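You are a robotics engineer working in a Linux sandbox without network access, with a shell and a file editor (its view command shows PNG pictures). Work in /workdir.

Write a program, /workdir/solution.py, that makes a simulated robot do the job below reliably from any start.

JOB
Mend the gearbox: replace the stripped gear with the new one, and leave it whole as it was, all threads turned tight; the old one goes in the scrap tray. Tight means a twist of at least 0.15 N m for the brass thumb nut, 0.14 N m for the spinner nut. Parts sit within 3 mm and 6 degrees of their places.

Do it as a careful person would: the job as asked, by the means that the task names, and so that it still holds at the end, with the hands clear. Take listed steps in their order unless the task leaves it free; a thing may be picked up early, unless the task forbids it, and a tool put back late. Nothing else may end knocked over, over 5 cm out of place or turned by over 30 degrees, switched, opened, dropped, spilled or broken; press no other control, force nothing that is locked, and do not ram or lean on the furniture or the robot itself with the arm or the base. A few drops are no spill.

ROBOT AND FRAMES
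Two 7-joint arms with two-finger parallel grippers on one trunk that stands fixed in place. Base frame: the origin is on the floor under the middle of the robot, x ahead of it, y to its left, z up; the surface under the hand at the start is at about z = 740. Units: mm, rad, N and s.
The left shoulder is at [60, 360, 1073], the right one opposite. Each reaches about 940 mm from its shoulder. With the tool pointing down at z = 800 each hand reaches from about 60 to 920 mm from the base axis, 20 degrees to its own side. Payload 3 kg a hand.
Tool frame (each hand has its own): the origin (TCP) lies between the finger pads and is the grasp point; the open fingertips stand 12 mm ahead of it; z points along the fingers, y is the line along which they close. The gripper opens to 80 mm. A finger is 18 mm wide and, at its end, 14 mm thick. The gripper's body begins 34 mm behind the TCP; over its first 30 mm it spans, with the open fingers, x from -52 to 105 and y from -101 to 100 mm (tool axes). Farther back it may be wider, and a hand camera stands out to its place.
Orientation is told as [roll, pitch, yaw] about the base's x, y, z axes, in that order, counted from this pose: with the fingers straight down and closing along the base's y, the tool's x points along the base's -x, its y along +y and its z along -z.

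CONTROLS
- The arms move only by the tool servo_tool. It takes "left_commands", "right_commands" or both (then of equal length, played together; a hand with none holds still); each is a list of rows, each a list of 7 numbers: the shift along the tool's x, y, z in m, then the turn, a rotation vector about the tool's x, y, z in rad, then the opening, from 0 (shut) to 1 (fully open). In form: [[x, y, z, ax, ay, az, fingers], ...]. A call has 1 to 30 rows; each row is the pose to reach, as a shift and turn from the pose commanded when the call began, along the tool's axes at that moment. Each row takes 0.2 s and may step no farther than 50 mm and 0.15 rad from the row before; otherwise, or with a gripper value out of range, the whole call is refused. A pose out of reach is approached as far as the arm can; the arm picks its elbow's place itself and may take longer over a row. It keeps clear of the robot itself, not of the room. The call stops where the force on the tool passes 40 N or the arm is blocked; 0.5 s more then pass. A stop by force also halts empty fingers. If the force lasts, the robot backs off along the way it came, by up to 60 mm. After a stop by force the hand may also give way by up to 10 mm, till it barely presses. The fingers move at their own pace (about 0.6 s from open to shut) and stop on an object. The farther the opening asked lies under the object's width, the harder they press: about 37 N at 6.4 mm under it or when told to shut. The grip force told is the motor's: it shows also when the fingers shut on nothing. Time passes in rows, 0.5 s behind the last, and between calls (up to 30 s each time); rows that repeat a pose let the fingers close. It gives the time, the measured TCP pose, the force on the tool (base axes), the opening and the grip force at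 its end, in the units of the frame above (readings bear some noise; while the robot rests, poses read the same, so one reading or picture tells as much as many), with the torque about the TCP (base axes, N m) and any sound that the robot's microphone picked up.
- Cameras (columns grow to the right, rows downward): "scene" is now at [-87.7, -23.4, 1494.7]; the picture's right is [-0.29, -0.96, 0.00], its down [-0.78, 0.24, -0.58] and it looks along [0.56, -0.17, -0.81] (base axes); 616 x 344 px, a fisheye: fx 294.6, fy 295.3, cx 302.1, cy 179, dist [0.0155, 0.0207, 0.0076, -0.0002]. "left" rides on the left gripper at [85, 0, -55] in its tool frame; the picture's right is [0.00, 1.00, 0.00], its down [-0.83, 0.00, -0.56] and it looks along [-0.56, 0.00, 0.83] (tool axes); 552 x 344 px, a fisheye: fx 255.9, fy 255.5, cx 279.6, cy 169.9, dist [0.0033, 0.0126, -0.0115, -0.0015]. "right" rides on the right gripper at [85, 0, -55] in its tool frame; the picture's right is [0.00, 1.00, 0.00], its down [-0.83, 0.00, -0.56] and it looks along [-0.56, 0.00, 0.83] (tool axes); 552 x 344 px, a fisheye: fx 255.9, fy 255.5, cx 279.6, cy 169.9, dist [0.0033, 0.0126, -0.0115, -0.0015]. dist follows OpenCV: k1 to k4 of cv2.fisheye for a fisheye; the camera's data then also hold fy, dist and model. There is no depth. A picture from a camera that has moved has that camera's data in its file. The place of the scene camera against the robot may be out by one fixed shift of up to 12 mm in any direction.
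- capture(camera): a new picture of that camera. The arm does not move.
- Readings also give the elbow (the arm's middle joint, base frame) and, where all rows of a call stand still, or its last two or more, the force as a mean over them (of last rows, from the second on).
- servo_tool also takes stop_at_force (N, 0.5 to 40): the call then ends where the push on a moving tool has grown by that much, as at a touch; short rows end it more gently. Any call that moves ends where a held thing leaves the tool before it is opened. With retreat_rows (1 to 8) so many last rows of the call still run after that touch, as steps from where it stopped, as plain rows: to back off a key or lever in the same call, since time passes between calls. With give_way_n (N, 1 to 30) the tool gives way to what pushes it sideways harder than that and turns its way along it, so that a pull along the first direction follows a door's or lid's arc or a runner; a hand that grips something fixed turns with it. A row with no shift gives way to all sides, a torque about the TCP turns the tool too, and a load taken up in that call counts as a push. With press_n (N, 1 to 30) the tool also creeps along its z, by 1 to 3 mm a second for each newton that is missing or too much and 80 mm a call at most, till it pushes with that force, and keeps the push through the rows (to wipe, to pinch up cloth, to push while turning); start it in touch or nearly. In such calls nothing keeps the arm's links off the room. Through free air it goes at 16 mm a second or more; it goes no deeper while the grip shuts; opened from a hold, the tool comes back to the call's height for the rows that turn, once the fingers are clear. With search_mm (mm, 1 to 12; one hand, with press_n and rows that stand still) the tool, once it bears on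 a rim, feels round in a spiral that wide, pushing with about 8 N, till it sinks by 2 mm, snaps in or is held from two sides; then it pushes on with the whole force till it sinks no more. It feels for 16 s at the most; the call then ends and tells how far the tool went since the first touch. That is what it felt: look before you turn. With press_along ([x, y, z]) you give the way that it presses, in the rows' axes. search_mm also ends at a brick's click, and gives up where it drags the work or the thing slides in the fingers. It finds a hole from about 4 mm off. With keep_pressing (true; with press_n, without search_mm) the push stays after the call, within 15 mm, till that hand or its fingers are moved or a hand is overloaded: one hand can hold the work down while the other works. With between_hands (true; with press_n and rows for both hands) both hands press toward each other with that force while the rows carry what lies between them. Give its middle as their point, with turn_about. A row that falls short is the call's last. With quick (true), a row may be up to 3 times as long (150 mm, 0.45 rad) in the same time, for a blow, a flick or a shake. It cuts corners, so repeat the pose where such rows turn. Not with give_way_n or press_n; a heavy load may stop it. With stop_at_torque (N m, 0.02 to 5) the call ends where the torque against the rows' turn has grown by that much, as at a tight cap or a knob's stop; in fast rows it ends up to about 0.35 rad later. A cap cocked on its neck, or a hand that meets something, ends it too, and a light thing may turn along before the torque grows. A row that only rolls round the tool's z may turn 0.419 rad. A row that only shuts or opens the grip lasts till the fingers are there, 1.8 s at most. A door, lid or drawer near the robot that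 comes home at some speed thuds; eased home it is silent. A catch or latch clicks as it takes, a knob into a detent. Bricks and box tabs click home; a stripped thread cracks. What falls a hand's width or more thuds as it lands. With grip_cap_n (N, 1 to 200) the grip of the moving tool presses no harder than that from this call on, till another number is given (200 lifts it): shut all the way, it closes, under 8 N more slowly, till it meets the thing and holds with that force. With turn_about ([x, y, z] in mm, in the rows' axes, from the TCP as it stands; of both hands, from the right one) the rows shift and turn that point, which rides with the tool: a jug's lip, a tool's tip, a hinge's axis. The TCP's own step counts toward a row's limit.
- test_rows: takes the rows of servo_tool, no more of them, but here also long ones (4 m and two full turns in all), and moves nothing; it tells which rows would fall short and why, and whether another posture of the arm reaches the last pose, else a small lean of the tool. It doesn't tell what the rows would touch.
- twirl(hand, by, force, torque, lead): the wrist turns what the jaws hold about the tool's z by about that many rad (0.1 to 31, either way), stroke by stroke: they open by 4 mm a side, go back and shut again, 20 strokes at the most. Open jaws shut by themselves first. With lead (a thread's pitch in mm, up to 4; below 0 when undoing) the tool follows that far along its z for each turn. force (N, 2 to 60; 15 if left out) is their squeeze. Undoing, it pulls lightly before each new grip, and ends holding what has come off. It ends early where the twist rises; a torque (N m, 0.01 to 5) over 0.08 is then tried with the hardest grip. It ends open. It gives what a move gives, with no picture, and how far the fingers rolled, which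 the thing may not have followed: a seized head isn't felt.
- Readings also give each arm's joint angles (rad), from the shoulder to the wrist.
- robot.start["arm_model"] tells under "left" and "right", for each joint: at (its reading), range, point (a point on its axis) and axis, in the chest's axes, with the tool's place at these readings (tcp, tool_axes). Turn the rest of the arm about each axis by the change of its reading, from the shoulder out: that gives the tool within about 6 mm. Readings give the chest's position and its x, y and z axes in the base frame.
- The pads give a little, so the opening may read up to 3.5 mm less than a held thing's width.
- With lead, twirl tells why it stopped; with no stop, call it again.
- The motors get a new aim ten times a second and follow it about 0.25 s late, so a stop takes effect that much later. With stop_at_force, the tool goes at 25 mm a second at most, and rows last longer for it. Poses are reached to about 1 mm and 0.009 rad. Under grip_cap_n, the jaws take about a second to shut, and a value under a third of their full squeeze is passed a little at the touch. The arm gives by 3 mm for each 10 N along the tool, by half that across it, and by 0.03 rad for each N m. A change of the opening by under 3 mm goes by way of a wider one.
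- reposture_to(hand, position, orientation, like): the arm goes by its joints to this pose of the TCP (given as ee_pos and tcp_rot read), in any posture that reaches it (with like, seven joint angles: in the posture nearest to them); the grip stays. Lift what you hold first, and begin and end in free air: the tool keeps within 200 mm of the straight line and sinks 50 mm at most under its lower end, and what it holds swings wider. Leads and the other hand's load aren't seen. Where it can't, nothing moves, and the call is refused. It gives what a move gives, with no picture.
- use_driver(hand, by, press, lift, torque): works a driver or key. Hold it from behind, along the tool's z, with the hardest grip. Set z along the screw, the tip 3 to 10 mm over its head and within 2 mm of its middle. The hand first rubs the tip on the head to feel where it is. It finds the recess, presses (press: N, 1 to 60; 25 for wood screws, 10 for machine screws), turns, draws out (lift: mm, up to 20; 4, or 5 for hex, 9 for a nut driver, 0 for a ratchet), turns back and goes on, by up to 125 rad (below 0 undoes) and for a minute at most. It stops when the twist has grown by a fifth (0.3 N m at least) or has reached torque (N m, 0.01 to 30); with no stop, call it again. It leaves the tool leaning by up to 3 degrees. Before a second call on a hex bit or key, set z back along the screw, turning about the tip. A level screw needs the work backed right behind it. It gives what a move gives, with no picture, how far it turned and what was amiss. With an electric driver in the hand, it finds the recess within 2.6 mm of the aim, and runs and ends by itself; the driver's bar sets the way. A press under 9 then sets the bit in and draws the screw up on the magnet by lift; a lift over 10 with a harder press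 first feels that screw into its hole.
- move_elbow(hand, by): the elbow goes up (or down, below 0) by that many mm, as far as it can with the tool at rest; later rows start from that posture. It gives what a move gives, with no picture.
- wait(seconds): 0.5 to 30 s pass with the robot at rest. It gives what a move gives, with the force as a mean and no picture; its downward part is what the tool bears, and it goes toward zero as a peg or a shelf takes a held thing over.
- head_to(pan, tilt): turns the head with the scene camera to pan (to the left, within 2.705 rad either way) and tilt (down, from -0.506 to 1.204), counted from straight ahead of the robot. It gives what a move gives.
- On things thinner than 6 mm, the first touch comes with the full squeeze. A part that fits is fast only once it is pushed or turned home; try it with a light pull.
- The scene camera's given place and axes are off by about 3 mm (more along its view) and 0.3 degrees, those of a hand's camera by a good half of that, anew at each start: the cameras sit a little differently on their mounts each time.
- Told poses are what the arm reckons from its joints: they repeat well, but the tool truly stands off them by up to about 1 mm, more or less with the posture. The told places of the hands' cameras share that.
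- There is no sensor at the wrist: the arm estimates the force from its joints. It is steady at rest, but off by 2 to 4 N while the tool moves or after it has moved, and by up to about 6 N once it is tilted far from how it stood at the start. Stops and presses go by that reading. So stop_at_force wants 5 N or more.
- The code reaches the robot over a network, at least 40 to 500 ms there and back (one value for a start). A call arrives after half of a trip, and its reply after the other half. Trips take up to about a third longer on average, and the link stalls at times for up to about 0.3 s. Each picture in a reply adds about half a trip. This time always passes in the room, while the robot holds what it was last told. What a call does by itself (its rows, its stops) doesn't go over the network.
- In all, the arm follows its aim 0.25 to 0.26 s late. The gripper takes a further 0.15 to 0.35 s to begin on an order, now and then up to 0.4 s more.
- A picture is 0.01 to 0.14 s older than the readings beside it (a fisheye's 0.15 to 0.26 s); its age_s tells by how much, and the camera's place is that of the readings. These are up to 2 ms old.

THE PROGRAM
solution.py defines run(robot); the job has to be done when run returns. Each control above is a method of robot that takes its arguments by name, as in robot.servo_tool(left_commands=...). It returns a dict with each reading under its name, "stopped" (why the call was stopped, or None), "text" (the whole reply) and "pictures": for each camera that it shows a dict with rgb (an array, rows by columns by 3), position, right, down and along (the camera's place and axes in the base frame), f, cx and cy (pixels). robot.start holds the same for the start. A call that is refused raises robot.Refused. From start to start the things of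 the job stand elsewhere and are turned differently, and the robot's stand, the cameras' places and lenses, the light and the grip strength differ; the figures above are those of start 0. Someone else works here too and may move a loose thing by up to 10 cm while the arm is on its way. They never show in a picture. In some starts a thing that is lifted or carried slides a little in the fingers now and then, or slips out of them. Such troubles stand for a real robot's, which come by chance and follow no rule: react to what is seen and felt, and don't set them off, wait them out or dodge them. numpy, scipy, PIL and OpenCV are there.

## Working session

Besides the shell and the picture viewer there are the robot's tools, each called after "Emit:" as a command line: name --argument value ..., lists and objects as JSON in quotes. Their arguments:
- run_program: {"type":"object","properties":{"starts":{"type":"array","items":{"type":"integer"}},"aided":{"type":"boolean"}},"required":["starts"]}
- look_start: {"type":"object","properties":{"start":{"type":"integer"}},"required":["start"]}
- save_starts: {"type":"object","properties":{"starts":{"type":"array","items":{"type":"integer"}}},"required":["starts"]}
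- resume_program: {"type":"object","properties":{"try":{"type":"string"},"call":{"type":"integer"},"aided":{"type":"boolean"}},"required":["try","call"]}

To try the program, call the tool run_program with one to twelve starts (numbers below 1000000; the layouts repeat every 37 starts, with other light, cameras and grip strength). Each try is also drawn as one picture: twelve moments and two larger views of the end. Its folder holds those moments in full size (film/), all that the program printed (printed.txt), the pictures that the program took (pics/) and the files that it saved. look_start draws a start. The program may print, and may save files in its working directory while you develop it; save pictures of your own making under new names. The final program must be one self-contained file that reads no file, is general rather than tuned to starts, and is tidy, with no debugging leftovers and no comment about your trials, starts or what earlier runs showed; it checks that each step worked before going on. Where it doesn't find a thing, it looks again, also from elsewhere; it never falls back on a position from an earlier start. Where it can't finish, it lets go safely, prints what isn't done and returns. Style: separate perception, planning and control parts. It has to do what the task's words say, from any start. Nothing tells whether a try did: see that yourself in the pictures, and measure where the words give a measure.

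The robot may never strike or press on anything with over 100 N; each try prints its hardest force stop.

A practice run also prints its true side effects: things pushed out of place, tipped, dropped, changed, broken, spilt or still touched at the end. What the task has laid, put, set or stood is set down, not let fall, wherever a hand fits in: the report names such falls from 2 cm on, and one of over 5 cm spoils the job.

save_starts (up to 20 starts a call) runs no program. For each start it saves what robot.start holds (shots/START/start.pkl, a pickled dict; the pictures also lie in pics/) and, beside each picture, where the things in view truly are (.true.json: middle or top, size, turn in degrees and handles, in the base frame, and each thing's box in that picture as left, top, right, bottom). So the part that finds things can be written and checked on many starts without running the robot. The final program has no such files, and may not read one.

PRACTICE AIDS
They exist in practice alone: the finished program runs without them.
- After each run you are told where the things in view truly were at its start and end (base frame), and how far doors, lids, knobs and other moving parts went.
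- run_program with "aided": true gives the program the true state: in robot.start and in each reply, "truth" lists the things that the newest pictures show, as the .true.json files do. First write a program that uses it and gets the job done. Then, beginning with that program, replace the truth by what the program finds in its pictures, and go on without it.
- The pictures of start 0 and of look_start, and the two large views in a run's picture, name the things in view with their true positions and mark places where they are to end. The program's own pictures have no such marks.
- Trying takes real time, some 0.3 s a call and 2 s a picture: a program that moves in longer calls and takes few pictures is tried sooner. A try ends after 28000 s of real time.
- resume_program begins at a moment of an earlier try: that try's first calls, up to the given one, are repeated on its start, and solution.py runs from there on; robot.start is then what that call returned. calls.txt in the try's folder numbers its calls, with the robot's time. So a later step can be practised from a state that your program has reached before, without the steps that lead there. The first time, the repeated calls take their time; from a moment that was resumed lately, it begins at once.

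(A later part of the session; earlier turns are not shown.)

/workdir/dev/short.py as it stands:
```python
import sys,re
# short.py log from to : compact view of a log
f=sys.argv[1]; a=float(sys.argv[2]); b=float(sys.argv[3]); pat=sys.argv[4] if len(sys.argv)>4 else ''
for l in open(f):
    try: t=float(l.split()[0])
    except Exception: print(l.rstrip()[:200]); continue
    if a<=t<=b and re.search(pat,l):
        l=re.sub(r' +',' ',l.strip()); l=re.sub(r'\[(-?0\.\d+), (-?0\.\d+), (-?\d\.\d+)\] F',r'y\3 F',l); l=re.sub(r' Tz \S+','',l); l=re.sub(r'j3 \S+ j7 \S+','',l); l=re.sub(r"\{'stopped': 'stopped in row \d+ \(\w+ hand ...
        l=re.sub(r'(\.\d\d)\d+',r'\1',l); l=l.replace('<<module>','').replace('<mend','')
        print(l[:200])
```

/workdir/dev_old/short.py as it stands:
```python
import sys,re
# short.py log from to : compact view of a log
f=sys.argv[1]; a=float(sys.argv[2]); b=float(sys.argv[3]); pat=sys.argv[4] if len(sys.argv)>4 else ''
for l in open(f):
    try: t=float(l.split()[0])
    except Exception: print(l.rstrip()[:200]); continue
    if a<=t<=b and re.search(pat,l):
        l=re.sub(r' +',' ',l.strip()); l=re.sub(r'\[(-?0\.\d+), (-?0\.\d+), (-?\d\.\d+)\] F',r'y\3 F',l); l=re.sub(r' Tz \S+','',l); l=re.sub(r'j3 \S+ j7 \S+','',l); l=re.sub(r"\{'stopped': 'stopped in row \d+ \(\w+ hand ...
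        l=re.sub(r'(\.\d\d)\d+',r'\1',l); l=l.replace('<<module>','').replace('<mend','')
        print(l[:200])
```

```bash
cd /workdir; python3 dev/short.py runs/014_start8/log.txt 200 240 | tail -20; echo; python3 dev/short.py runs/014_start12/log.txt 590 760 | cut -c1-190 | tail -75
```

```text
203.2 #83 grip<unscrew<detach l [751.2 206.5 851.1] y3.06 F [1.3, 3.8, 1.1] w 21.9 g33  {nut [ -1.2 -0.5 -10.1] y-89 t0}
206.3 #84 unscrew<detach<strip l [750. 205.5 851.9] y1.27 F [-2.6, 2.6, -4.6] w 21.9 g33  {nut [ 0. 0.5 -9.9] y168 t0}
211.7 #85 grip<unscrew<detach l [750.9 206.7 851.7] y3.06 F [-0.6, 3.2, 1.2] w 21.9 g33  {nut [-0.9 -0.7 -9.7] y168 t0}
214.8 #86 unscrew<detach<strip l [750.8 205.5 855.5] y1.28 F [-2.2, 0.9, -1.1] w 21.9 g33  {nut [ 0.2 0.5 -10.5] y67 t0}
216.0 #87 move<rise<unscrew l [750.8 205.8 871.8] y1.28 F [-1.7, 0.7, -1.1] w 21.9 g33  {nut [ 0.2 0.2 -10.8] y66 t0}
217.1 #88 move<rise<travel l [751. 205.9 928.6] y1.28 F [-0.7, 2.4, -0.5] w 21.9 g32  {nut [ 0. 0.1 -10.6] y66 t0}
219.6 #89 move<travel<put_away l [624.8 479.7 927.6] y0.21 F [-1.5, 1.7, 1.6] w 21.9 g33  {nut [ 1.2 0.3 -9.6] y5 t0}
219.6 #90 capture left look<put_away<strip<persist
221.3 #91 move<travel<put_away l [625.2 475.8 927.4] y0.20 F [-1.0, 1.1, 1.2] w 21.9 g33  {nut [ 0.8 -0.8 -10.4] y5 t0}
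221.3 #92 capture left look<put_away<withdraw
223.2 #93 move<travel<set_down l [625.2 475.7 927.5] y0.89 F [0.4, 0.9, -0.2] w 21.9 g33  {nut [ 0.8 0.3 -9.5] y44 t0}
224.6 #94 move<travel<set_down l [625. 476. 808.6] y0.90 F [1.0, 0.6, 0.2] w 21.9 g33  {nut [ 1. 0. -10.6] y44 t0}
226.7 #95 feel_down<set_down<put_away l [625.3 476. 775.2] y0.90 F [2.2, 2.6, -0.6] w 21.9 g33  {nut [ 0.7 0. -10.2] y44 t0}
228.4 #96 feel_down<set_down<put_away l [625.5 475.9 766.2] y0.90 F [0.7, 2.7, 0.1] w 21.9 g33  {nut [ 0.5 0.1 -10.2] y44 t0} STOP the force on the tool changed 
229.2 #97 move<feel_down<set_down l [625.6 476. 766.2] y0.90 F [-0.8, 2.2, 4.9] w 21.9 g33  {nut [ 0.4 0. -10.2] y44 t0}
230.0 #98 move<feel_down<set_down l [625.5 476. 766.2] y0.90 F [0.8, 2.0, 1.2] w 21.9 g33  {nut [ 0.5 0. -10.2] y44 t0}
231.4 #99 release<set_down<put_away l [625.5 476. 766.2] y0.90 F [0.4, 1.8, 0.5] w 36.9 g0 
232.6 #100 move<rise<set_down l [625.1 475.8 807.5] y0.90 F [-0.4, 1.2, 0.2] w 36.9 g0 
234.0 #101 move<rise<travel l [624.5 476.4 927.7] y0.90 F [0.5, 1.6, -0.2] w 36.9 g0 
236.1 #102 move<travel<withdraw l [ 470.3 480. 1127. ] y-0.00 F [0.3, 0.2, 0.2] w 36.9 g0 

629.3 #281 capture left look<pick_up<take<fit
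631.9 #282 move<pick_up<take l [796.9 351.2 872.1] y-1.57 F [0.7, -1.6, -0.1] w 50.1 g0 
633.4 #283 move<pick_up<take l [797.3 351.1 800.1] y-1.57 F [-0.1, -0.9, 1.5] w 50.1 g0 
635.2 #284 feel_down<pick_up<take l [797.2 352. 775. ] y-1.57 F [0.0, -1.8, 0.3] w 50.1 g0 
636.5 #285 feel_down<pick_up<take l [797.2 351.9 772.3] y-1.57 F [-0.3, -1.2, 0.4] w 50.1 g0 
638.5 #286 grip<pick_up<take l [797.2 351.9 772.4] y-1.57 F [-0.2, -1.1, 0.5] w 34.7 g33  {gear gua [ -0.2 35.1 -11.4] y-90 t0}
640.1 #287 move<rise<pick_up l [796.5 351.3 797.2] y-1.57 F [-0.3, -1.4, -0.3] w 34.7 g33  {gear gua [ -0.5 34.7 -11.2] y-90 t0}
642.2 #288 move<rise<travel l [797.1 352. 928.1] y-1.57 F [-0.4, -1.3, -0.8] w 34.7 g33  {gear gua [ -0.1 35. -11.1] y-90 t0}
645.4 #289 move<travel<slide_on l [802.3 64.7 928.4] y-1.56 F [-1.7, -2.2, -1.1] w 34.7 g33  {gear gua [ -0.3 35.3 -11.4] y-89 t0}
646.7 #290 move<travel<slide_on l [802.2 64.4 901.3] y-1.56 F [-0.6, -0.7, -0.8] w 34.7 g33  {gear gua [ -0.2 35.6 -11.3] y-89 t0}
650.8 #291 feel_down<slide_on<attach l [801.9 64.4 869.3] y-1.56 F [-0.6, -0.7, 0.7] w 34.7 g33  {gear gua [ -0.9 35.6 -11.3] y-89 t0} STOP the force on the tool changed 
651.9 #292 move<feel_down<slide_on l [801.9 64.4 869.2] y-1.56 F [-0.7, -1.0, 3.4] w 34.7 g33  {gear gua [ -0.9 35.6 -11.2] y-89 t0}
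653.7 #293 move<feel_down<slide_on l [802.5 63.9 869. ] y-1.56 F [-0.3, -1.8, 1.1] w 34.7 g33  {gear gua [ -0.5 35.1 -11. ] y-89 t0}
654.7 #294 move<slide_on<attach l [802.4 64.3 869.5] y-1.56 F [-1.2, -1.2, -0.7] w 34.7 g33  {gear gua [ -0.4 34.7 -11.5] y-89 t0}
655.7 #295 move<slide_on<attach l [802.4 64.6 869.8] y-1.56 F [-0.5, -1.4, -1.0] w 34.7 g33  {gear gua [ -0.4 35.4 -10.8] y-89 t0}
657.4 #296 feel_down<slide_on<attach l [802.6 65. 869.2] y-1.56 F [-0.6, -1.1, -0.3] w 34.7 g33  {gear gua [ -0.6 35. -11.2] y-89 t0} STOP the force on the tool changed 
658.5 #297 move<feel_down<slide_on l [802.6 65. 869.1] y-1.56 F [-0.7, -1.2, 2.6] w 34.7 g32  {gear gua [ -0.6 35. -11.1] y-89 t0}
659.5 #298 move<feel_down<slide_on l [802.5 65. 869.2] y-1.56 F [-0.1, -1.4, 0.0] w 34.7 g33  {gear gua [ -0.5 35. -11.2] y-89 t0}
660.6 #299 move<slide_on<attach l [802.8 64.9 871.5] y-1.56 F [-0.3, -1.0, -0.7] w 34.7 g33  {gear gua [ -0.8 35.1 -11.5] y-89 t0}
661.6 #300 move<slide_on<attach l [801.5 64.2 871.1] y-1.56 F [0.1, -0.4, 0.0] w 34.7 g34  {gear gua [ -0.5 34.8 -11.1] y-89 t0}
664.5 #301 feel_down<slide_on<attach l [800.7 64.1 852.7] y-1.56 F [-0.6, -1.5, -0.7] w 34.7 g33  {new gear [ -0.7 35.9 -21.7] y34 t1} {gear gua [ -0.7 34.9 -10.7] y-89 t0} STOP the force on
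665.6 #302 move<feel_down<slide_on l [800.9 64.2 852.4] y-1.56 F [-5.6, -1.4, 3.0] w 34.7 g32  {new gear [ -0.9 35.8 -21.4] y34 t0} {gear gua [ -0.9 34.8 -11.4] y-90 t0}
666.6 #303 move<feel_down<slide_on l [800.7 64.1 851. ] y-1.56 F [-2.9, -0.8, -1.1] w 34.7 g33  {new gear [ -0.7 35.9 -20. ] y34 t0} {gear gua [ -0.7 34.9 -11. ] y-90 t0}
667.7 #304 move<slide_on<attach l [800.7 64. 852.6] y-1.56 F [-3.1, -0.9, -1.9] w 34.7 g33  {new gear [ -0.7 36. -21.6] y34 t0} {gear gua [ -0.7 35. -11.6] y-90 t0}
668.8 #305 move<slide_on<attach l [801.5 64. 853.9] y-1.56 F [-2.1, -0.9, -1.0] w 34.7 g33  {new gear [ -1.5 36. -22.9] y34 t1} {gear gua [ -0.5 35. -10.9] y-90 t0}
670.3 #306 feel_down<slide_on<attach l [801.2 63.9 853.5] y-1.56 F [-1.0, -1.4, -0.4] w 34.7 g33  {new gear [ -1.2 36.1 -22.5] y33 t0} {gear gua [ -0.2 35.1 -11.5] y-89 t0} STOP the force on
671.4 #307 move<feel_down<slide_on l [801.3 63.8 853.4] y-1.56 F [-3.4, -0.2, 3.4] w 34.7 g33  {new gear [ -1.3 36.2 -22.4] y33 t0} {gear gua [ -0.3 35.2 -11.4] y-90 t0}
672.5 #308 move<feel_down<slide_on l [801.5 63.8 853.6] y-1.56 F [-5.6, 0.4, 0.7] w 34.7 g33  {new gear [ -1.5 36.2 -22.6] y33 t0} {gear gua [ -0.5 35.2 -11.6] y-90 t0}
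673.5 #309 move<slide_on<attach l [801.4 63.5 854.7] y-1.56 F [-0.9, -1.1, -1.2] w 34.7 g33  {new gear [ -1.4 36.5 -23.7] y33 t0} {gear gua [ -0.4 35.5 -11.7] y-89 t0}
674.6 #310 move<slide_on<attach l [802.3 63.4 855.5] y-1.55 F [-2.9, -0.6, -0.5] w 34.7 g34  {new gear [ -1.3 36.6 -24.5] y32 t0} {gear gua [ -0.3 35.6 -11.5] y-89 t0}
675.9 #311 feel_down<slide_on<attach l [802.3 63.4 855.5] y-1.56 F [-2.2, -0.6, -0.9] w 34.7 g33  {new gear [ -1.3 36.6 -24.5] y30 t0} {gear gua [ -0.3 35.6 -11.5] y-89 t0} STOP the force on
677.0 #312 move<feel_down<slide_on l [802.5 63.3 855.4] y-1.55 F [-6.1, 0.7, 4.1] w 34.7 g33  {new gear [ -1.5 36.7 -24.4] y30 t0} {gear gua [ -0.5 35.7 -11.4] y-89 t0}
678.0 #313 move<feel_down<slide_on l [802.4 63.3 855.4] y-1.55 F [-2.5, -0.6, -0.2] w 34.7 g33  {new gear [ -1.4 36.7 -24.4] y29 t0} {gear gua [ -0.4 35.7 -11.4] y-89 t0}
679.1 #314 move<slide_on<attach l [802.7 63.5 857.7] y-1.56 F [-2.5, 1.2, 0.1] w 34.7 g33  {gear gua [ -0.7 34.5 -10.7] y-89 t0}
680.1 #315 move<slide_on<attach l [801.9 65.6 856.9] y-1.56 F [-0.4, 1.1, -0.3] w 34.7 g33  {new gear [ -1.9 34.4 -25.9] y23 t0} {gear gua [ -0.9 35.4 -10.9] y-89 t0}
681.9 #316 feel_down<slide_on<attach l [801.3 65.2 852.8] y-1.56 F [-4.9, 0.3, -0.1] w 34.7 g33  {new gear [ -1.3 34.8 -21.8] y23 t0} {gear gua [ -0.3 34.8 -10.8] y-90 t0} STOP the force on 
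683.0 #317 move<feel_down<slide_on l [801.1 64.9 852.4] y-1.56 F [-7.6, -0.1, 2.5] w 34.7 g33  {new gear [ -1.1 35.1 -21.4] y23 t0} {gear gua [ -0.1 35.1 -11.4] y-90 t0}
684.0 #318 move<feel_down<slide_on l [801.1 64.9 852.5] y-1.56 F [-6.9, -0.4, 1.1] w 34.7 g33  {new gear [ -1.1 35.1 -21.5] y23 t0} {gear gua [ -0.1 35.1 -11.5] y-90 t0}
685.2 #319 move<slide_on<attach l [802. 65.5 855. ] y-1.56 F [-2.4, -0.7, -0.5] w 34.7 g33  {new gear [ -2. 34.5 -24. ] y23 t0} {gear gua [ -1. 35.5 -11. ] y-90 t0}
686.3 #320 move<slide_on<attach l [800.3 63.5 854.6] y-1.56 F [-0.8, 0.1, -0.5] w 34.7 g33  {new gear [ -0.3 36.5 -23.6] y23 t0} {gear gua [ -0.3 35.5 -11.6] y-90 t0}
689.1 #321 feel_down<slide_on<attach l [800.6 64.1 837.1] y-1.56 F [-0.2, -1.0, 0.4] w 34.7 g33  {new gear [-0.6 35.9 -6.1] y23 t0} {gear gua [ -0.6 34.9 -11.1] y-90 t0} STOP the force on th
690.2 #322 move<feel_down<slide_on l [800.7 64.1 837.1] y-1.56 F [-2.3, 1.6, 4.0] w 34.7 g33  {new gear [-0.7 35.9 -6.1] y23 t0} {gear gua [ -0.7 34.9 -11.1] y-90 t0}
691.2 #323 move<feel_down<slide_on l [800.7 64.1 837.1] y-1.56 F [-0.4, 0.9, 0.7] w 34.7 g33  {new gear [-0.7 35.9 -6.1] y23 t0} {gear gua [ -0.7 34.9 -11.1] y-90 t0}
692.6 #324 release<slide_on<attach l [800.3 63.1 837.2] y-1.56 F [0.2, -2.0, -0.1] w 49.8 g0 
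693.9 #325 move<press_home<attach l [800.5 63.1 856.1] y-1.56 F [0.2, -0.8, -0.6] w 49.8 g0 
695.5 #326 move<press_home<attach l [800.5 63. 855.9] y-1.56 F [0.2, -0.9, -0.7] w 9.5 g0 
698.1 #327 feel_down<press_home<attach l [800.8 62.9 842.3] y-1.56 F [-0.3, 0.1, 0.9] w 9.8 g0  STOP the force on the tool changed 
699.3 #328 move<feel_down<press_home l [800.9 62.9 842.3] y-1.56 F [-1.5, 0.5, 3.9] w 9.8 g0 
700.3 #329 move<feel_down<press_home l [800.9 62.9 842.3] y-1.56 F [-0.6, 0.0, 1.5] w 9.8 g0 
701.8 #330 move<rise<travel l [800.1 63.7 927.3] y-1.56 F [0.3, -1.0, -0.8] w 9.5 g0 
705.0 #331 move<travel<locate l [676.4 426.5 928.3] y0.11 F [-0.6, -1.3, 0.6] w 79.8 g0 
705.0 #332 capture left look<locate<take<fit
707.7 #333 move<travel<pick_up l [692.3 415.8 928. ] y-0.58 F [-0.7, -1.2, -0.1] w 79.8 g0 
708.9 #334 move<travel<pick_up l [692.2 416. 869. ] y-0.58 F [-0.8, -1.1, 1.1] w 79.8 g0 
708.9 #335 capture left look<pick_up<take<fit
711.1 #336 move<pick_up<take l [675.8 427.7 868.2] y-0.59 F [-1.1, 0.0, 0.1] w 37.5 g0 
712.6 #337 move<pick_up<take l [675.5 427.7 797.6] y-0.59 F [-0.9, -1.2, 0.4] w 37.5 g0 
714.6 #338 feel_down<pick_up<take l [675.7 427.7 770.7] y-0.59 F [-0.2, -0.5, 0.6] w 37.5 g0 
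715.9 #339 feel_down<pick_up<take l [675.8 427.7 768.4] y-0.59 F [-0.3, -0.4, 0.7] w 37.5 g0 
717.3 #340 grip<pick_up<take l [676. 427.8 768.9] y-0.59 F [-0.1, -0.2, 1.5] w 21.8 g33  {nut [ 1. -0.8 -12.9] y-34 t1}
720.8 #341 grip<pick_up<take l [675.6 428. 768.1] y-2.15 F [0.6, -1.8, 0.1] w 22.1 g33  {nut [ 0.4 0. -12.1] y-34 t0}
722.2 #342 move<rise<pick_up l [675.6 427.7 793.1] y-2.15 F [-0.8, -0.6, -1.4] w 22.1 g33  {nut [ 0.4 0.3 -12.1] y-34 t0}
724.2 #343 move<rise<travel l [675.4 427.8 928.7] y-2.15 F [-0.3, -1.3, -0.6] w 22.1 g33  {nut [ 0.6 0.2 -12.7] y-34 t0}
730.1 #344 move<travel<start_thread l [801.1 157.8 927.9] y1.22 F [-0.2, -0.1, -0.3] w 22.1 g33  {nut [ -0.1 -0.8 -11.9] y160 t0}
731.4 #345 move<travel<start_thread l [801.1 157.7 874.7] y1.23 F [-0.4, -1.2, 0.4] w 22.1 g33  {nut [ -0.1 -0.7 -12.7] y160 t0}
732.5 #346 move<start_thread<attach l [800.9 157.8 874.4] y1.23 F [0.2, -0.9, -0.1] w 22.1 g34  {nut [ 0.1 -0.8 -12.4] y160 t0}
735.4 #347 feel_down<start_thread<attach l [800.4 156.6 854.3] y1.23 F [-0.4, -3.3, -0.7] w 22.1 g33  {nut [ -0.4 -0.6 -12.3] y160 t0} STOP the force on the tool changed 
736.4 #348 move<feel_down<start_thread l [800.5 156.6 854.2] y1.23 F [-5.6, -1.9, 4.1] w 22.1 g33  {nut [ -0.5 -0.6 -12.2] y160 t0}
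737.5 #349 move<feel_down<start_thread l [800.5 156.6 854.3] y1.23 F [-4.1, -2.2, 0.7] w 22.1 g33  {nut [ -0.5 -0.6 -12.3] y160 t0}
738.5 #350 move<start_thread<attach l [800.5 156.6 854.3] y1.23 F [-4.7, -2.1, 2.3] w 22.1 g33  {nut [ -0.5 -0.6 -12.3] y160 t0}
741.6 #351 move<start_thread<attach l [799.6 156.4 853.5] y3.02 F [-5.5, -3.9, 3.7] w 22.1 g33  {nut [ 0.4 -0.4 -12.5] y-98 t0}
742.6 #352 move<start_thread<attach l [799.7 156.4 853.5] y3.02 F [-2.8, -4.5, -2.5] w 22.1 g34  {nut [ 0.3 -0.4 -12.5] y-98 t0}
744.6 #353 withdraw<_run_code l [799.6 156.5 853.4] y3.02 F [-1.1, -1.6, 0.5] w 36.1 g0 
746.1 #354 move<rise<travel l [801.1 158.3 927. ] y3.02 F [-0.4, -1.4, -0.5] w 36.1 g0 
751.9 #355 move<travel<withdraw l [ 469.4 479.6 1128.1] y0.00 F [-1.0, -1.6, 0.3] w 36.1 g0 
```

View /workdir/runs/014_start0/film.png

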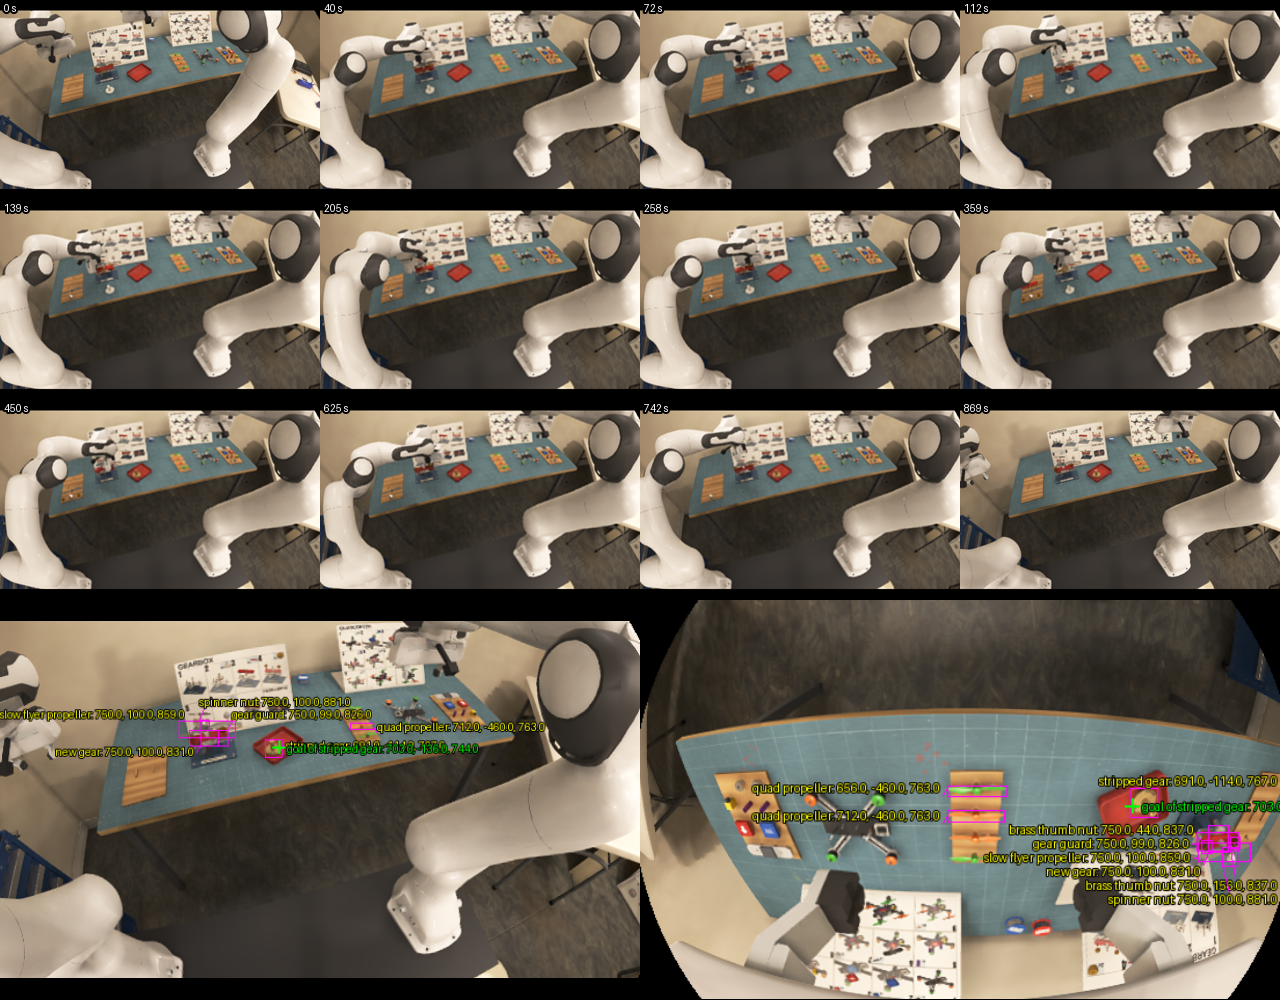

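```bash
cd /workdir; python3 dev/short.py runs/014_start12/log.txt 0 345 'unscrew|close_on|capture' | sed 's/<detach<strip//; s/<unscrew<detach//; s/ w 2.*g[0-9]*//' | cut -c1-130
```

```text
1.5 #2 capture left look<survey
3.4 #4 capture right look<survey
12.6 #7 capture left look<measure_gearbox
16.8 #8 move<travel<close_on l [798.6 100.3 928.8] y-1.76 F [-0.1, -0.9, 0.2] w 40.9 g0 
17.8 #9 move<travel<close_on l [798.5 100.4 924.1] y-1.76 F [0.2, -1.3, 0.5] w 40.9 g0 
20.5 #10 feel_down<close_on<unscrew l [798.4 99.7 880.7] y-1.76 F [-0.5, -0.8, 2.0] w 40.9 g0 
21.7 #11 feel_down<close_on<unscrew l [798.6 99.9 878.7] y-1.76 F [0.4, 0.0, 1.8] w 40.9 g0 
23.1 #12 grip<close_on<unscrew l [800.2 99.8 878.3] y-1.76 F [5.5, -1.4, 0.9]  {propelle [ -0.2 0.2 -19.3] y-90 t0} {spinner [-0.2
27.0 #13 grip l [800.1 100.3 878.1] y2.94 F [-0.4, -1.1, 0.5]  {propelle [ -0.1 -0.3 -19.1] y-90 t0} {spinner [-0.1 -0.3 1.9] y-90
28.1 #14 move l [800.1 100.3 878.1] y2.93 F [0.1, -1.3, 0.6]  {propelle [ -0.1 -0.3 -19.1] y-90 t0} {spinner [-0.1 -0.3 1.9] y-90 
31.4 #15 unscrew l [800.3 100.4 878.7] y1.16 F [0.8, -2.9, -5.6]  {propelle [ -0.3 -0.4 -19.7] y-90 t0} {spinner [-0.3 -0.4 2.3] y
36.4 #16 grip l [799.6 100.4 878.1] y2.94 F [-0.4, 0.0, 0.6]  {propelle [ 0.4 -0.4 -19.1] y-90 t0} {spinner [ 0.4 -0.4 2.9] y169 t
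39.7 #17 unscrew l [800.3 100.8 879.3] y1.16 F [2.2, -2.8, -7.0]  {propelle [ -0.3 -0.8 -20.3] y-90 t0} {spinner [-0.3 -0.8 2.7] y
44.6 #18 grip l [799.7 100.2 879.9] y2.94 F [-1.0, -1.4, 0.6]  {propelle [ 0.3 -0.2 -20.9] y-90 t0} {spinner [ 0.3 -0.2 2.1] y67 t
47.9 #19 unscrew l [800.5 100.8 880.5] y1.16 F [-0.7, -2.2, -6.0]  {propelle [ -0.5 -0.8 -21.5] y-90 t0} {spinner [-0.5 -0.8 2.5] 
53.0 #20 grip l [800.2 100.4 880. ] y2.94 F [0.2, -2.5, -0.5]  {propelle [ -0.2 -0.4 -21. ] y-90 t0} {spinner [-0.2 -0.4 3. ] y-36
56.3 #21 unscrew l [800.3 100.4 880.8] y1.16 F [1.1, -2.0, -5.4]  {propelle [ -0.3 -0.4 -21.8] y-90 t0} {spinner [-0.3 -0.4 2.2] y
61.4 #22 grip l [800.4 100.3 880.8] y2.94 F [-1.0, -2.8, 0.2]  {propelle [ -0.4 -0.3 -21.8] y-90 t0} {spinner [-0.4 -0.3 2.2] y-13
64.6 #23 unscrew l [800. 100.3 882.1] y1.16 F [1.3, -4.3, -2.9]  {propelle [ 0. -0.3 -23.1] y-90 t0} {spinner [ 0. -0.3 1.9] y120 
70.1 #24 grip l [800. 100.3 882.3] y2.95 F [0.0, -1.3, 0.6]  {propelle [ 0. -0.3 -23.3] y-90 t0} {spinner [ 0. -0.3 1.7] y120 t0}
73.4 #25 unscrew l [800.3 100.1 883.2] y1.16 F [0.7, -1.9, -5.7]  {propelle [ -0.3 -0.1 -24.2] y-90 t0} {spinner [-0.3 -0.1 1.8] y
78.5 #26 grip l [800.5 100.2 883.7] y2.94 F [-1.5, -2.6, 0.3]  {propelle [ -0.5 -0.2 -24.7] y-90 t0} {spinner [-0.5 -0.2 1.3] y18 
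81.7 #27 unscrew l [799.9 100. 884.6] y1.16 F [1.2, -1.7, -6.1]  {propelle [ 0.1 0. -25.6] y-90 t0} {spinner [0.1 0. 1.4] y-84 t0}
87.4 #28 grip l [799.9 100.3 884. ] y2.94 F [-1.1, -1.5, -0.1]  {propelle [ 0.1 -0.3 -25. ] y-90 t0} {spinner [ 0.1 -0.3 2. ] y-85
90.6 #29 unscrew l [800.3 100.3 884.9] y1.16 F [0.0, -1.9, -5.4]  {propelle [ -0.3 -0.3 -25.9] y-90 t0} {spinner [-0.3 -0.3 1.1] y
95.7 #30 grip l [800.6 100.1 885.7] y2.94 F [-0.3, -0.8, 0.4]  {propelle [ -0.6 -0.1 -26.7] y-90 t0} {spinner [-0.6 -0.1 0.3] y173
99.0 #31 unscrew l [800.3 100.4 889.8] y1.15 F [-0.7, -0.8, -0.6]  {propelle [ -0.3 -0.4 -30.8] y-90 t0} {spinner [-0.3 -0.4 0.2] 
100.2 #32 move<rise<unscrew l [799.7 100.5 905.4] y1.15 F [-1.1, -1.1, -0.1]  {spinner [ 0.3 -0.5 0.6] y70 t0}
103.9 #35 capture left look<put_away<strip<persist
122.5 #45 move<travel<close_on l [800.7 100.7 928.7] y-1.56 F [-0.4, 0.1, 0.3] w 32.2 g0 
123.7 #46 move<travel<close_on l [800.8 100.7 895.2] y-1.55 F [-0.4, -0.4, 1.7] w 32.2 g0 
125.6 #47 feel_down<close_on<detach l [800.5 100.8 870.3] y-1.55 F [0.0, -0.6, 1.3] w 32.2 g0 
126.8 #48 feel_down<close_on<detach l [800.5 101. 867.2] y-1.55 F [0.1, -0.5, 0.7] w 32.2 g0 
128.3 #49 grip<close_on<detach l [800.5 101. 867.4] y-1.55 F [-0.2, -0.4, 0.7] w 17.1 g32  {gear gua [ -0.5 -1. -41.4] y-90 t0} {p
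133.7 #53 capture left look<put_away<strip<persist
152.1 #63 move<travel<close_on l [799.6 157.3 928.9] y-1.69 F [-0.8, -1.2, 0.1] w 37.0 g0 
154.1 #64 move<travel<close_on l [799.9 156.4 872.7] y-1.69 F [0.4, -1.5, -0.2] w 37.0 g0 
156.0 #65 feel_down<close_on<unscrew l [799.8 157. 848.6] y-1.69 F [-1.1, -1.2, 1.6] w 37.0 g0 
157.3 #66 feel_down<close_on<unscrew l [799.9 157. 844.8] y-1.69 F [-0.6, -1.1, 1.4] w 37.0 g0 
158.9 #67 grip<close_on<unscrew l [800.2 156.9 845.1] y-1.70 F [2.8, -1.9, 0.7]  {nut [-0.2 -0.9 -8.1] y-90 t0}
162.2 #68 grip l [800.3 156.2 845.1] y3.01 F [0.2, -5.0, 0.6]  {nut [-0.3 -0.2 -8.1] y-90 t0}
163.2 #69 move l [800.3 156.2 845.1] y3.01 F [1.6, -4.5, 1.0]  {nut [-0.3 -0.2 -8.1] y-90 t0}
166.6 #70 unscrew l [800.1 156.3 845.9] y1.23 F [0.8, -2.2, -5.9]  {nut [-0.1 -0.3 -7.9] y169 t0}
172.2 #71 grip l [800.3 156.2 846. ] y3.01 F [-0.3, -1.5, 0.6]  {nut [-0.3 -0.2 -8. ] y169 t0}
175.5 #72 unscrew l [800. 156.1 847.1] y1.23 F [-0.1, -2.6, -4.5]  {nut [ 0. -0.1 -9.1] y66 t0}
180.8 #73 grip l [800.5 156.1 847.2] y3.01 F [-1.0, -0.7, -0.4]  {nut [-0.5 -0.1 -9.2] y66 t0}
184.2 #74 unscrew l [800.1 155.9 847.9] y1.23 F [-0.7, -0.8, -4.2]  {nut [-0.1 0.1 -8.9] y-36 t0}
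189.4 #75 grip l [800. 156.2 848. ] y3.01 F [-0.1, -2.3, 0.1]  {nut [ 0. -0.2 -9. ] y-36 t0}
192.7 #76 unscrew l [800.1 156.5 848.8] y1.23 F [-0.6, -1.7, -6.0]  {nut [-0.1 -0.5 -9.8] y-138 t0}
197.8 #77 grip l [799.8 156.2 848.7] y3.01 F [-0.4, -0.6, 0.1]  {nut [ 0.2 -0.2 -9.7] y-138 t0}
201.0 #78 unscrew l [800.3 156.6 849.3] y1.23 F [1.5, -2.8, -6.9]  {nut [-0.3 -0.6 -9.3] y119 t0}
205.9 #79 grip l [799.8 156.3 849.3] y3.01 F [-0.1, -1.3, 0.3]  {nut [ 0.2 -0.3 -9.3] y119 t0}
209.1 #80 unscrew l [800.4 156.8 850.1] y1.23 F [0.7, -0.7, -3.9]  {nut [ -0.4 -0.8 -10.1] y17 t0}
214.4 #81 grip l [799.5 156.1 850.6] y3.01 F [-0.3, -2.8, 1.2]  {nut [ 0.5 -0.1 -10.6] y17 t0}
217.7 #82 unscrew l [800.4 156.7 851.4] y1.23 F [0.7, -2.7, -3.4]  {nut [ -0.4 -0.7 -10.4] y-87 t0}
223.2 #83 grip l [800. 156.2 851.1] y3.01 F [-0.8, -1.7, 0.3]  {nut [ 0. -0.2 -10.1] y-87 t0}
226.4 #84 unscrew l [800.3 156.5 851.9] y1.23 F [0.2, -2.0, -7.0]  {nut [-0.3 -0.5 -9.9] y172 t0}
232.1 #85 grip l [800.1 156.2 851.6] y3.01 F [-0.7, -0.9, 0.2]  {nut [-0.1 -0.2 -9.6] y172 t0}
235.4 #86 unscrew l [800.4 156.8 855.1] y1.23 F [-0.4, -0.5, -1.7]  {nut [ -0.4 -0.8 -10.1] y70 t0}
236.8 #87 move<rise<unscrew l [800.6 156.6 871.9] y1.23 F [-0.5, -0.8, -1.3]  {nut [ -0.6 -0.6 -10.9] y70 t0}
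240.8 #90 capture left look<put_away<strip<persist
259.2 #100 move<travel<close_on l [800.3 44.5 928.1] y-1.83 F [-0.5, -0.3, 0.2] w 37.0 g0 
260.6 #101 move<travel<close_on l [800.7 44.1 873.5] y-1.83 F [-0.4, -0.5, -1.4] w 37.0 g0 
262.5 #102 feel_down<close_on<unscrew l [800.6 44.3 848.2] y-1.83 F [-0.2, -0.5, 0.0] w 37.0 g0 
263.7 #103 feel_down<close_on<unscrew l [800.8 44.8 845.2] y-1.83 F [-1.2, -1.1, 0.3] w 37.0 g0 
265.1 #104 grip<close_on<unscrew l [800.5 44.9 845.5] y-1.83 F [-3.0, -0.1, 0.7]  {nut [-0.5 -0.9 -8.5] y-90 t0}
268.6 #105 grip l [800.9 44.1 845.2] y2.87 F [-1.7, -1.9, 0.2]  {nut [-0.9 -0.1 -8.2] y-90 t0}
269.6 #106 move l [800.9 44.1 845.2] y2.87 F [0.2, -2.7, -0.8]  {nut [-0.9 -0.1 -8.2] y-90 t0}
272.9 #107 unscrew l [800.1 43.6 845.8] y1.10 F [-7.4, -0.2, -2.9]  {nut [-0.1 0.4 -7.8] y168 t0}
277.9 #108 grip l [801.1 43.8 845.7] y2.88 F [-0.7, -2.4, -0.3]  {nut [-1.1 0.2 -7.7] y168 t0}
281.2 #109 unscrew l [800. 43.5 846.5] y1.09 F [-9.9, 1.1, -2.3]  {nut [ 0. 0.5 -8.5] y66 t0}
286.9 #110 grip l [800.7 44. 846.6] y2.87 F [-0.8, -0.1, -0.2]  {nut [-0.7 0. -8.6] y67 t0}
290.1 #111 unscrew l [800.3 44.4 847.2] y1.1 F [-0.8, 0.0, -3.2]  {nut [-0.3 -0.4 -8.2] y-40 t0}
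295.7 #112 grip l [800.6 44. 846.7] y2.87 F [-0.9, 0.9, 0.7]  {nut [-0.6 0. -7.7] y-40 t0}
298.9 #113 unscrew l [800.1 43.9 847.6] y1.09 F [0.1, -0.5, -5.3]  {nut [-0.1 0.1 -8.6] y-142 t0}
304.6 #114 grip l [801. 44. 848.6] y2.88 F [0.4, -1.2, 1.3]  {nut [-1. 0. -9.6] y-142 t0}
307.9 #115 unscrew l [800. 43.7 849.2] y1.10 F [-6.2, 0.9, -2.2]  {nut [ 0. 0.3 -9.2] y114 t0}
313.3 #116 grip l [800.9 44. 848.9] y2.88 F [-0.2, -0.9, 0.4]  {nut [-0.9 0. -8.9] y114 t0}
316.6 #117 unscrew l [800.2 44. 849.4] y1.09 F [0.0, -0.4, -5.6]  {nut [-0.2 0. -9.4] y14 t0}
322.3 #118 grip l [800.8 43.9 849.2] y2.87 F [-1.0, -0.8, -0.1]  {nut [-0.8 0.1 -9.2] y14 t0}
325.5 #119 unscrew l [800.1 43.7 849.9] y1.10 F [-7.3, 1.5, 0.3]  {nut [-0.1 0.3 -8.9] y-87 t0}
330.8 #120 grip l [800.6 44. 850. ] y2.88 F [-0.8, -1.3, 0.2]  {nut [-0.6 0. -9. ] y-88 t0}
334.1 #121 unscrew l [800.2 43.8 850.5] y1.1 F [-7.4, 1.5, -1.9]  {nut [-0.2 0.2 -8.5] y169 t0}
339.6 #122 grip l [800.2 43.9 850.5] y2.88 F [-0.6, -0.2, 0.7]  {nut [-0.2 0.1 -8.5] y169 t0}
342.8 #123 unscrew l [800.2 43.7 853.6] y1.09 F [-0.7, -0.5, 0.0]  {nut [-0.2 -0.7 -8.6] y67 t0}
344.3 #124 move<rise<unscrew l [800.3 44. 870.1] y1.09 F [-1.0, -1.7, -1.2]  {nut [-0.3 0. -9.1] y67 t0}
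```

```bash
cd /workdir; python3 dev/short.py runs/014_start12/log.txt 500 630 | cut -c1-170 | tail -62
```

```text
519.8 #220 move<travel<set_down r [674.5 -60.2 823.9] y0.45 F [-0.6, 1.1, -0.9] w 15.4 g33  {new gear [ 1.5 0.2 -14.9] y-75 t0}
522.0 #221 feel_down<set_down<take r [674.5 -59.7 790.4] y0.45 F [0.6, 1.4, -0.4] w 15.4 g33  {new gear [ 1.5 -0.3 -15.4] y-75 t0}
524.5 #222 feel_down<set_down<take r [674.3 -60. 778.1] y0.45 F [0.9, 0.2, -0.2] w 15.4 g33  {new gear [ 1.7 0. -15.1] y-75 t0} STOP the force on the tool changed 
525.5 #223 move<feel_down<set_down r [674.5 -59.9 778.1] y0.45 F [-0.4, 0.1, 3.3] w 15.4 g33  {new gear [ 1.5 -0.1 -15.1] y-75 t0}
526.6 #224 move<feel_down<set_down r [674.5 -60. 778.1] y0.45 F [0.5, 0.7, -0.1] w 15.4 g33  {new gear [ 1.5 0. -15.1] y-75 t0}
528.1 #225 release<set_down<take r [674.5 -59.9 778.1] y0.45 F [0.3, 0.7, -0.7] w 30.2 g0 
529.5 #226 move<rise<set_down r [674.2 -60.5 823.5] y0.45 F [0.1, 0.8, -0.8] w 30.2 g0 
531.2 #227 move<rise<travel r [674.3 -60.1 928.1] y0.45 F [0.2, 0.9, -1.8] w 30.2 g0 
534.6 #228 move<travel<use r [ 470.1 -480. 1129. ] y0.00 F [0.1, 1.2, 0.0] w 30.2 g0 
539.5 #229 move<travel<locate l [677.8 -58.2 927.4] y-0.59 F [-0.9, -1.6, 0.3] w 80.1 g0 
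539.5 #230 capture left look<locate<take<fit
542.0 #231 move<travel<pick_up l [693.4 -69.9 927.6] y-0.59 F [-0.3, -1.8, -0.5] w 80.1 g0 
543.3 #232 move<travel<pick_up l [693.9 -70.4 877.7] y-0.59 F [-0.3, -1.3, 0.6] w 80.1 g0 
543.3 #233 capture left look<pick_up<take<fit
545.4 #234 move<pick_up<take l [677.1 -57.7 877.6] y-0.59 F [0.3, -1.8, -0.2] w 30.5 g0 
546.8 #235 move<pick_up<take l [677.4 -58.3 819.1] y-0.59 F [0.2, -1.4, -0.4] w 30.5 g0 
549.3 #236 feel_down<pick_up<take l [677.5 -58.1 780.6] y-0.59 F [-0.5, -0.6, -0.3] w 30.5 g0 
550.5 #237 feel_down<pick_up<take l [677.4 -57.9 776.9] y-0.59 F [-0.7, -0.3, -0.2] w 30.5 g0 
552.0 #238 grip<pick_up<take l [677.4 -57.9 777. ] y-0.59 F [-0.9, 0.0, -0.3] w 15.4 g33  {new gear [ -0.4 -0.1 -14. ] y-75 t0}
555.4 #239 grip<pick_up<take l [677.1 -57.7 776.9] y-2.16 F [-1.2, -0.4, 0.4] w 15.4 g33  {new gear [ -0.1 -0.3 -13.9] y-75 t0}
556.9 #240 move<rise<pick_up l [677.2 -57.6 802.5] y-2.16 F [-0.3, -1.1, -1.1] w 15.4 g33  {new gear [ -0.2 -0.4 -14.5] y-75 t0}
558.8 #241 move<rise<travel l [676.8 -57.2 927. ] y-2.16 F [-0.7, -1.8, -1.3] w 15.4 g34  {new gear [ 0.2 0.2 -14. ] y-75 t0}
562.4 #242 move<travel<slide_on l [801.3 101.7 926.8] y-0.34 F [0.1, -1.1, -0.3] w 15.4 g33  {new gear [ -0.3 -0.7 -13.8] y30 t0}
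563.5 #243 move<travel<slide_on l [801.3 101.9 922.5] y-0.33 F [0.3, -1.0, -0.2] w 15.4 g33  {new gear [ -0.3 -0.9 -14.5] y30 t0}
568.9 #244 feel_down<slide_on<attach l [800.6 100.8 869.3] y-0.33 F [-2.0, -3.5, -0.7] w 15.4 g33  {new gear [ -0.6 -0.8 -14.3] y30 t0} STOP the force on the tool changed
569.9 #245 move<feel_down<slide_on l [800.9 100.5 868.9] y-0.33 F [-4.3, -2.6, 1.7] w 15.4 g33  {new gear [ 0.1 -0.5 -13.9] y30 t0}
571.0 #246 move<feel_down<slide_on l [800.9 100.5 868.8] y-0.33 F [-4.5, -2.7, -0.4] w 15.4 g33  {new gear [ 0.1 -0.5 -13.8] y30 t0}
572.0 #247 move<slide_on<attach l [800.9 100.5 870.2] y-0.33 F [-4.6, -3.0, -1.2] w 15.4 g33  {new gear [ 0.1 -0.5 -14.2] y30 t0}
573.1 #248 move<slide_on<attach l [800.9 100.6 870.2] y-0.33 F [-4.5, -4.4, -0.8] w 15.4 g33  {new gear [ 0.1 -0.6 -14.2] y30 t0}
576.6 #249 feel_down<slide_on<attach l [801. 100.6 844.7] y-0.33 F [-6.2, -2.2, 0.4] w 15.4 g32  {new gear [ 0. -0.6 -13.7] y30 t0} STOP the force on the tool changed 
577.6 #250 move<feel_down<slide_on l [801. 100.6 844.7] y-0.33 F [-7.9, -2.9, 3.7] w 15.4 g33  {new gear [ 0. -0.6 -13.7] y30 t0}
578.7 #251 move<feel_down<slide_on l [801. 100.6 844.7] y-0.33 F [-6.5, -3.4, 0.6] w 15.4 g33  {new gear [ 0. -0.6 -13.7] y30 t0}
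580.4 #252 release<slide_on<attach l [800.9 100.8 844.7] y-0.33 F [-1.1, -0.3, 0.2] w 29.4 g0 
582.0 #253 move<press_home<attach l [802.2 103. 880.1] y-0.33 F [-0.8, -1.1, 0.5] w 29.4 g0 
583.4 #254 move<press_home<attach l [801.9 101.8 880. ] y-0.33 F [-2.1, -3.6, 0.8] w 9.5 g2 
585.0 #255 feel_down<press_home<attach l [801.8 101.6 877. ] y-0.33 F [-1.3, -2.1, 0.5] w 9.2 g1  STOP the force on the tool changed 
586.1 #256 move<feel_down<press_home l [802. 101.6 877.7] y-0.33 F [-2.7, -4.0, 2.7] w 9.5 g1 
587.1 #257 move<feel_down<press_home l [802. 101.6 877.7] y-0.33 F [-1.0, -4.8, -1.5] w 9.5 g2 
588.7 #258 move<travel<close_on l [802.2 101.8 883.3] y-0.33 F [-0.2, 0.1, 0.0] w 30.5 g0 
590.9 #259 feel_down<close_on<detach l [801.8 101.8 849.1] y-0.33 F [-1.3, -1.7, 0.5] w 30.5 g0 
592.2 #260 feel_down<close_on<detach l [801.6 101.7 847. ] y-0.33 F [-0.1, -1.3, 0.5] w 30.5 g0 
593.6 #261 grip<close_on<detach l [801.4 100.5 846.9] y-0.33 F [-2.0, -3.5, 0.0] w 15.4 g33  {new gear [ -1.4 -0.5 -15.9] y33 t0}
597.1 #262 move<detach<take l [802.8 102.2 921.5] y-0.33 F [-1.3, -1.0, -0.6] w 15.4 g33  {new gear [ -1.8 -0.2 -15.5] y33 t0}
598.3 #263 move<rise<travel l [802.7 101.8 929. ] y-0.33 F [0.7, -0.4, -0.7] w 15.4 g33  {new gear [ -1.7 0.2 -16. ] y33 t0}
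599.4 #264 move<travel<slide_on l [801.4 101.2 928.9] y-0.33 F [0.5, -0.2, 0.0] w 15.4 g33  {new gear [ -1.4 -0.2 -15.9] y33 t0}
600.4 #265 move<travel<slide_on l [801.8 101.2 925.6] y-0.33 F [0.8, -1.2, 0.1] w 15.4 g33  {new gear [ -1.8 -0.2 -15.6] y33 t0}
607.3 #266 feel_down<slide_on<attach l [801.7 100.4 851.7] y-0.33 F [-1.2, -4.3, 1.7] w 15.4 g34  {new gear [ -1.7 -0.4 -15.7] y33 t0}
609.2 #267 feel_down<slide_on<attach l [801.5 100.5 846.9] y-0.33 F [-0.9, -4.3, 1.6] w 15.4 g32  {new gear [ -1.5 -0.5 -15.9] y33 t0} STOP the force on the tool changed 
610.3 #268 move<feel_down<slide_on l [801.5 100.5 846.9] y-0.33 F [-2.3, -3.7, 4.6] w 15.4 g33  {new gear [ -1.5 -0.5 -15.9] y33 t0}
611.3 #269 move<feel_down<slide_on l [801.5 100.5 846.9] y-0.33 F [-1.0, -4.2, 1.6] w 15.4 g34  {new gear [ -1.5 -0.5 -15.9] y33 t0}
612.6 #270 release<slide_on<attach l [801.9 102. 846.5] y-0.33 F [-0.7, -1.2, -0.9] w 30.5 g0 
614.0 #271 move<press_home<attach l [801.8 101.6 879.9] y-0.33 F [-0.3, -1.0, 0.2] w 30.5 g0 
615.5 #272 move<press_home<attach l [801.7 101.4 880.3] y-0.33 F [-0.1, -0.9, 0.3] w 10.4 g0 
618.2 #273 feel_down<press_home<attach l [802.1 101.3 866.2] y-0.33 F [-0.9, -1.6, 0.4] w 10.4 g0  STOP the force on the tool changed 
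619.2 #274 move<feel_down<press_home l [802.4 101.2 866.2] y-0.33 F [-1.7, -0.8, 2.7] w 10.4 g0 
620.3 #275 move<feel_down<press_home l [801.3 101.5 866.4] y-0.33 F [-0.3, -1.4, 0.1] w 10.4 g0 
621.8 #276 move<rise<travel l [801.6 101.5 927.4] y-0.33 F [0.0, -0.7, -0.4] w 10.4 g0 
625.2 #277 move<travel<locate l [797.7 389.2 927.8] y-1.56 F [-0.6, -1.4, -0.1] w 80.1 g0 
625.2 #278 capture left look<locate<take<fit
627.2 #279 move<travel<pick_up l [797.3 368.8 927.9] y-1.57 F [-0.5, -0.5, -0.5] w 80.1 g0 
629.3 #280 move<travel<pick_up l [797.5 369.9 871.9] y-1.57 F [0.6, -1.4, 0.0] w 80.1 g0 
629.3 #281 capture left look<pick_up<take<fit
```

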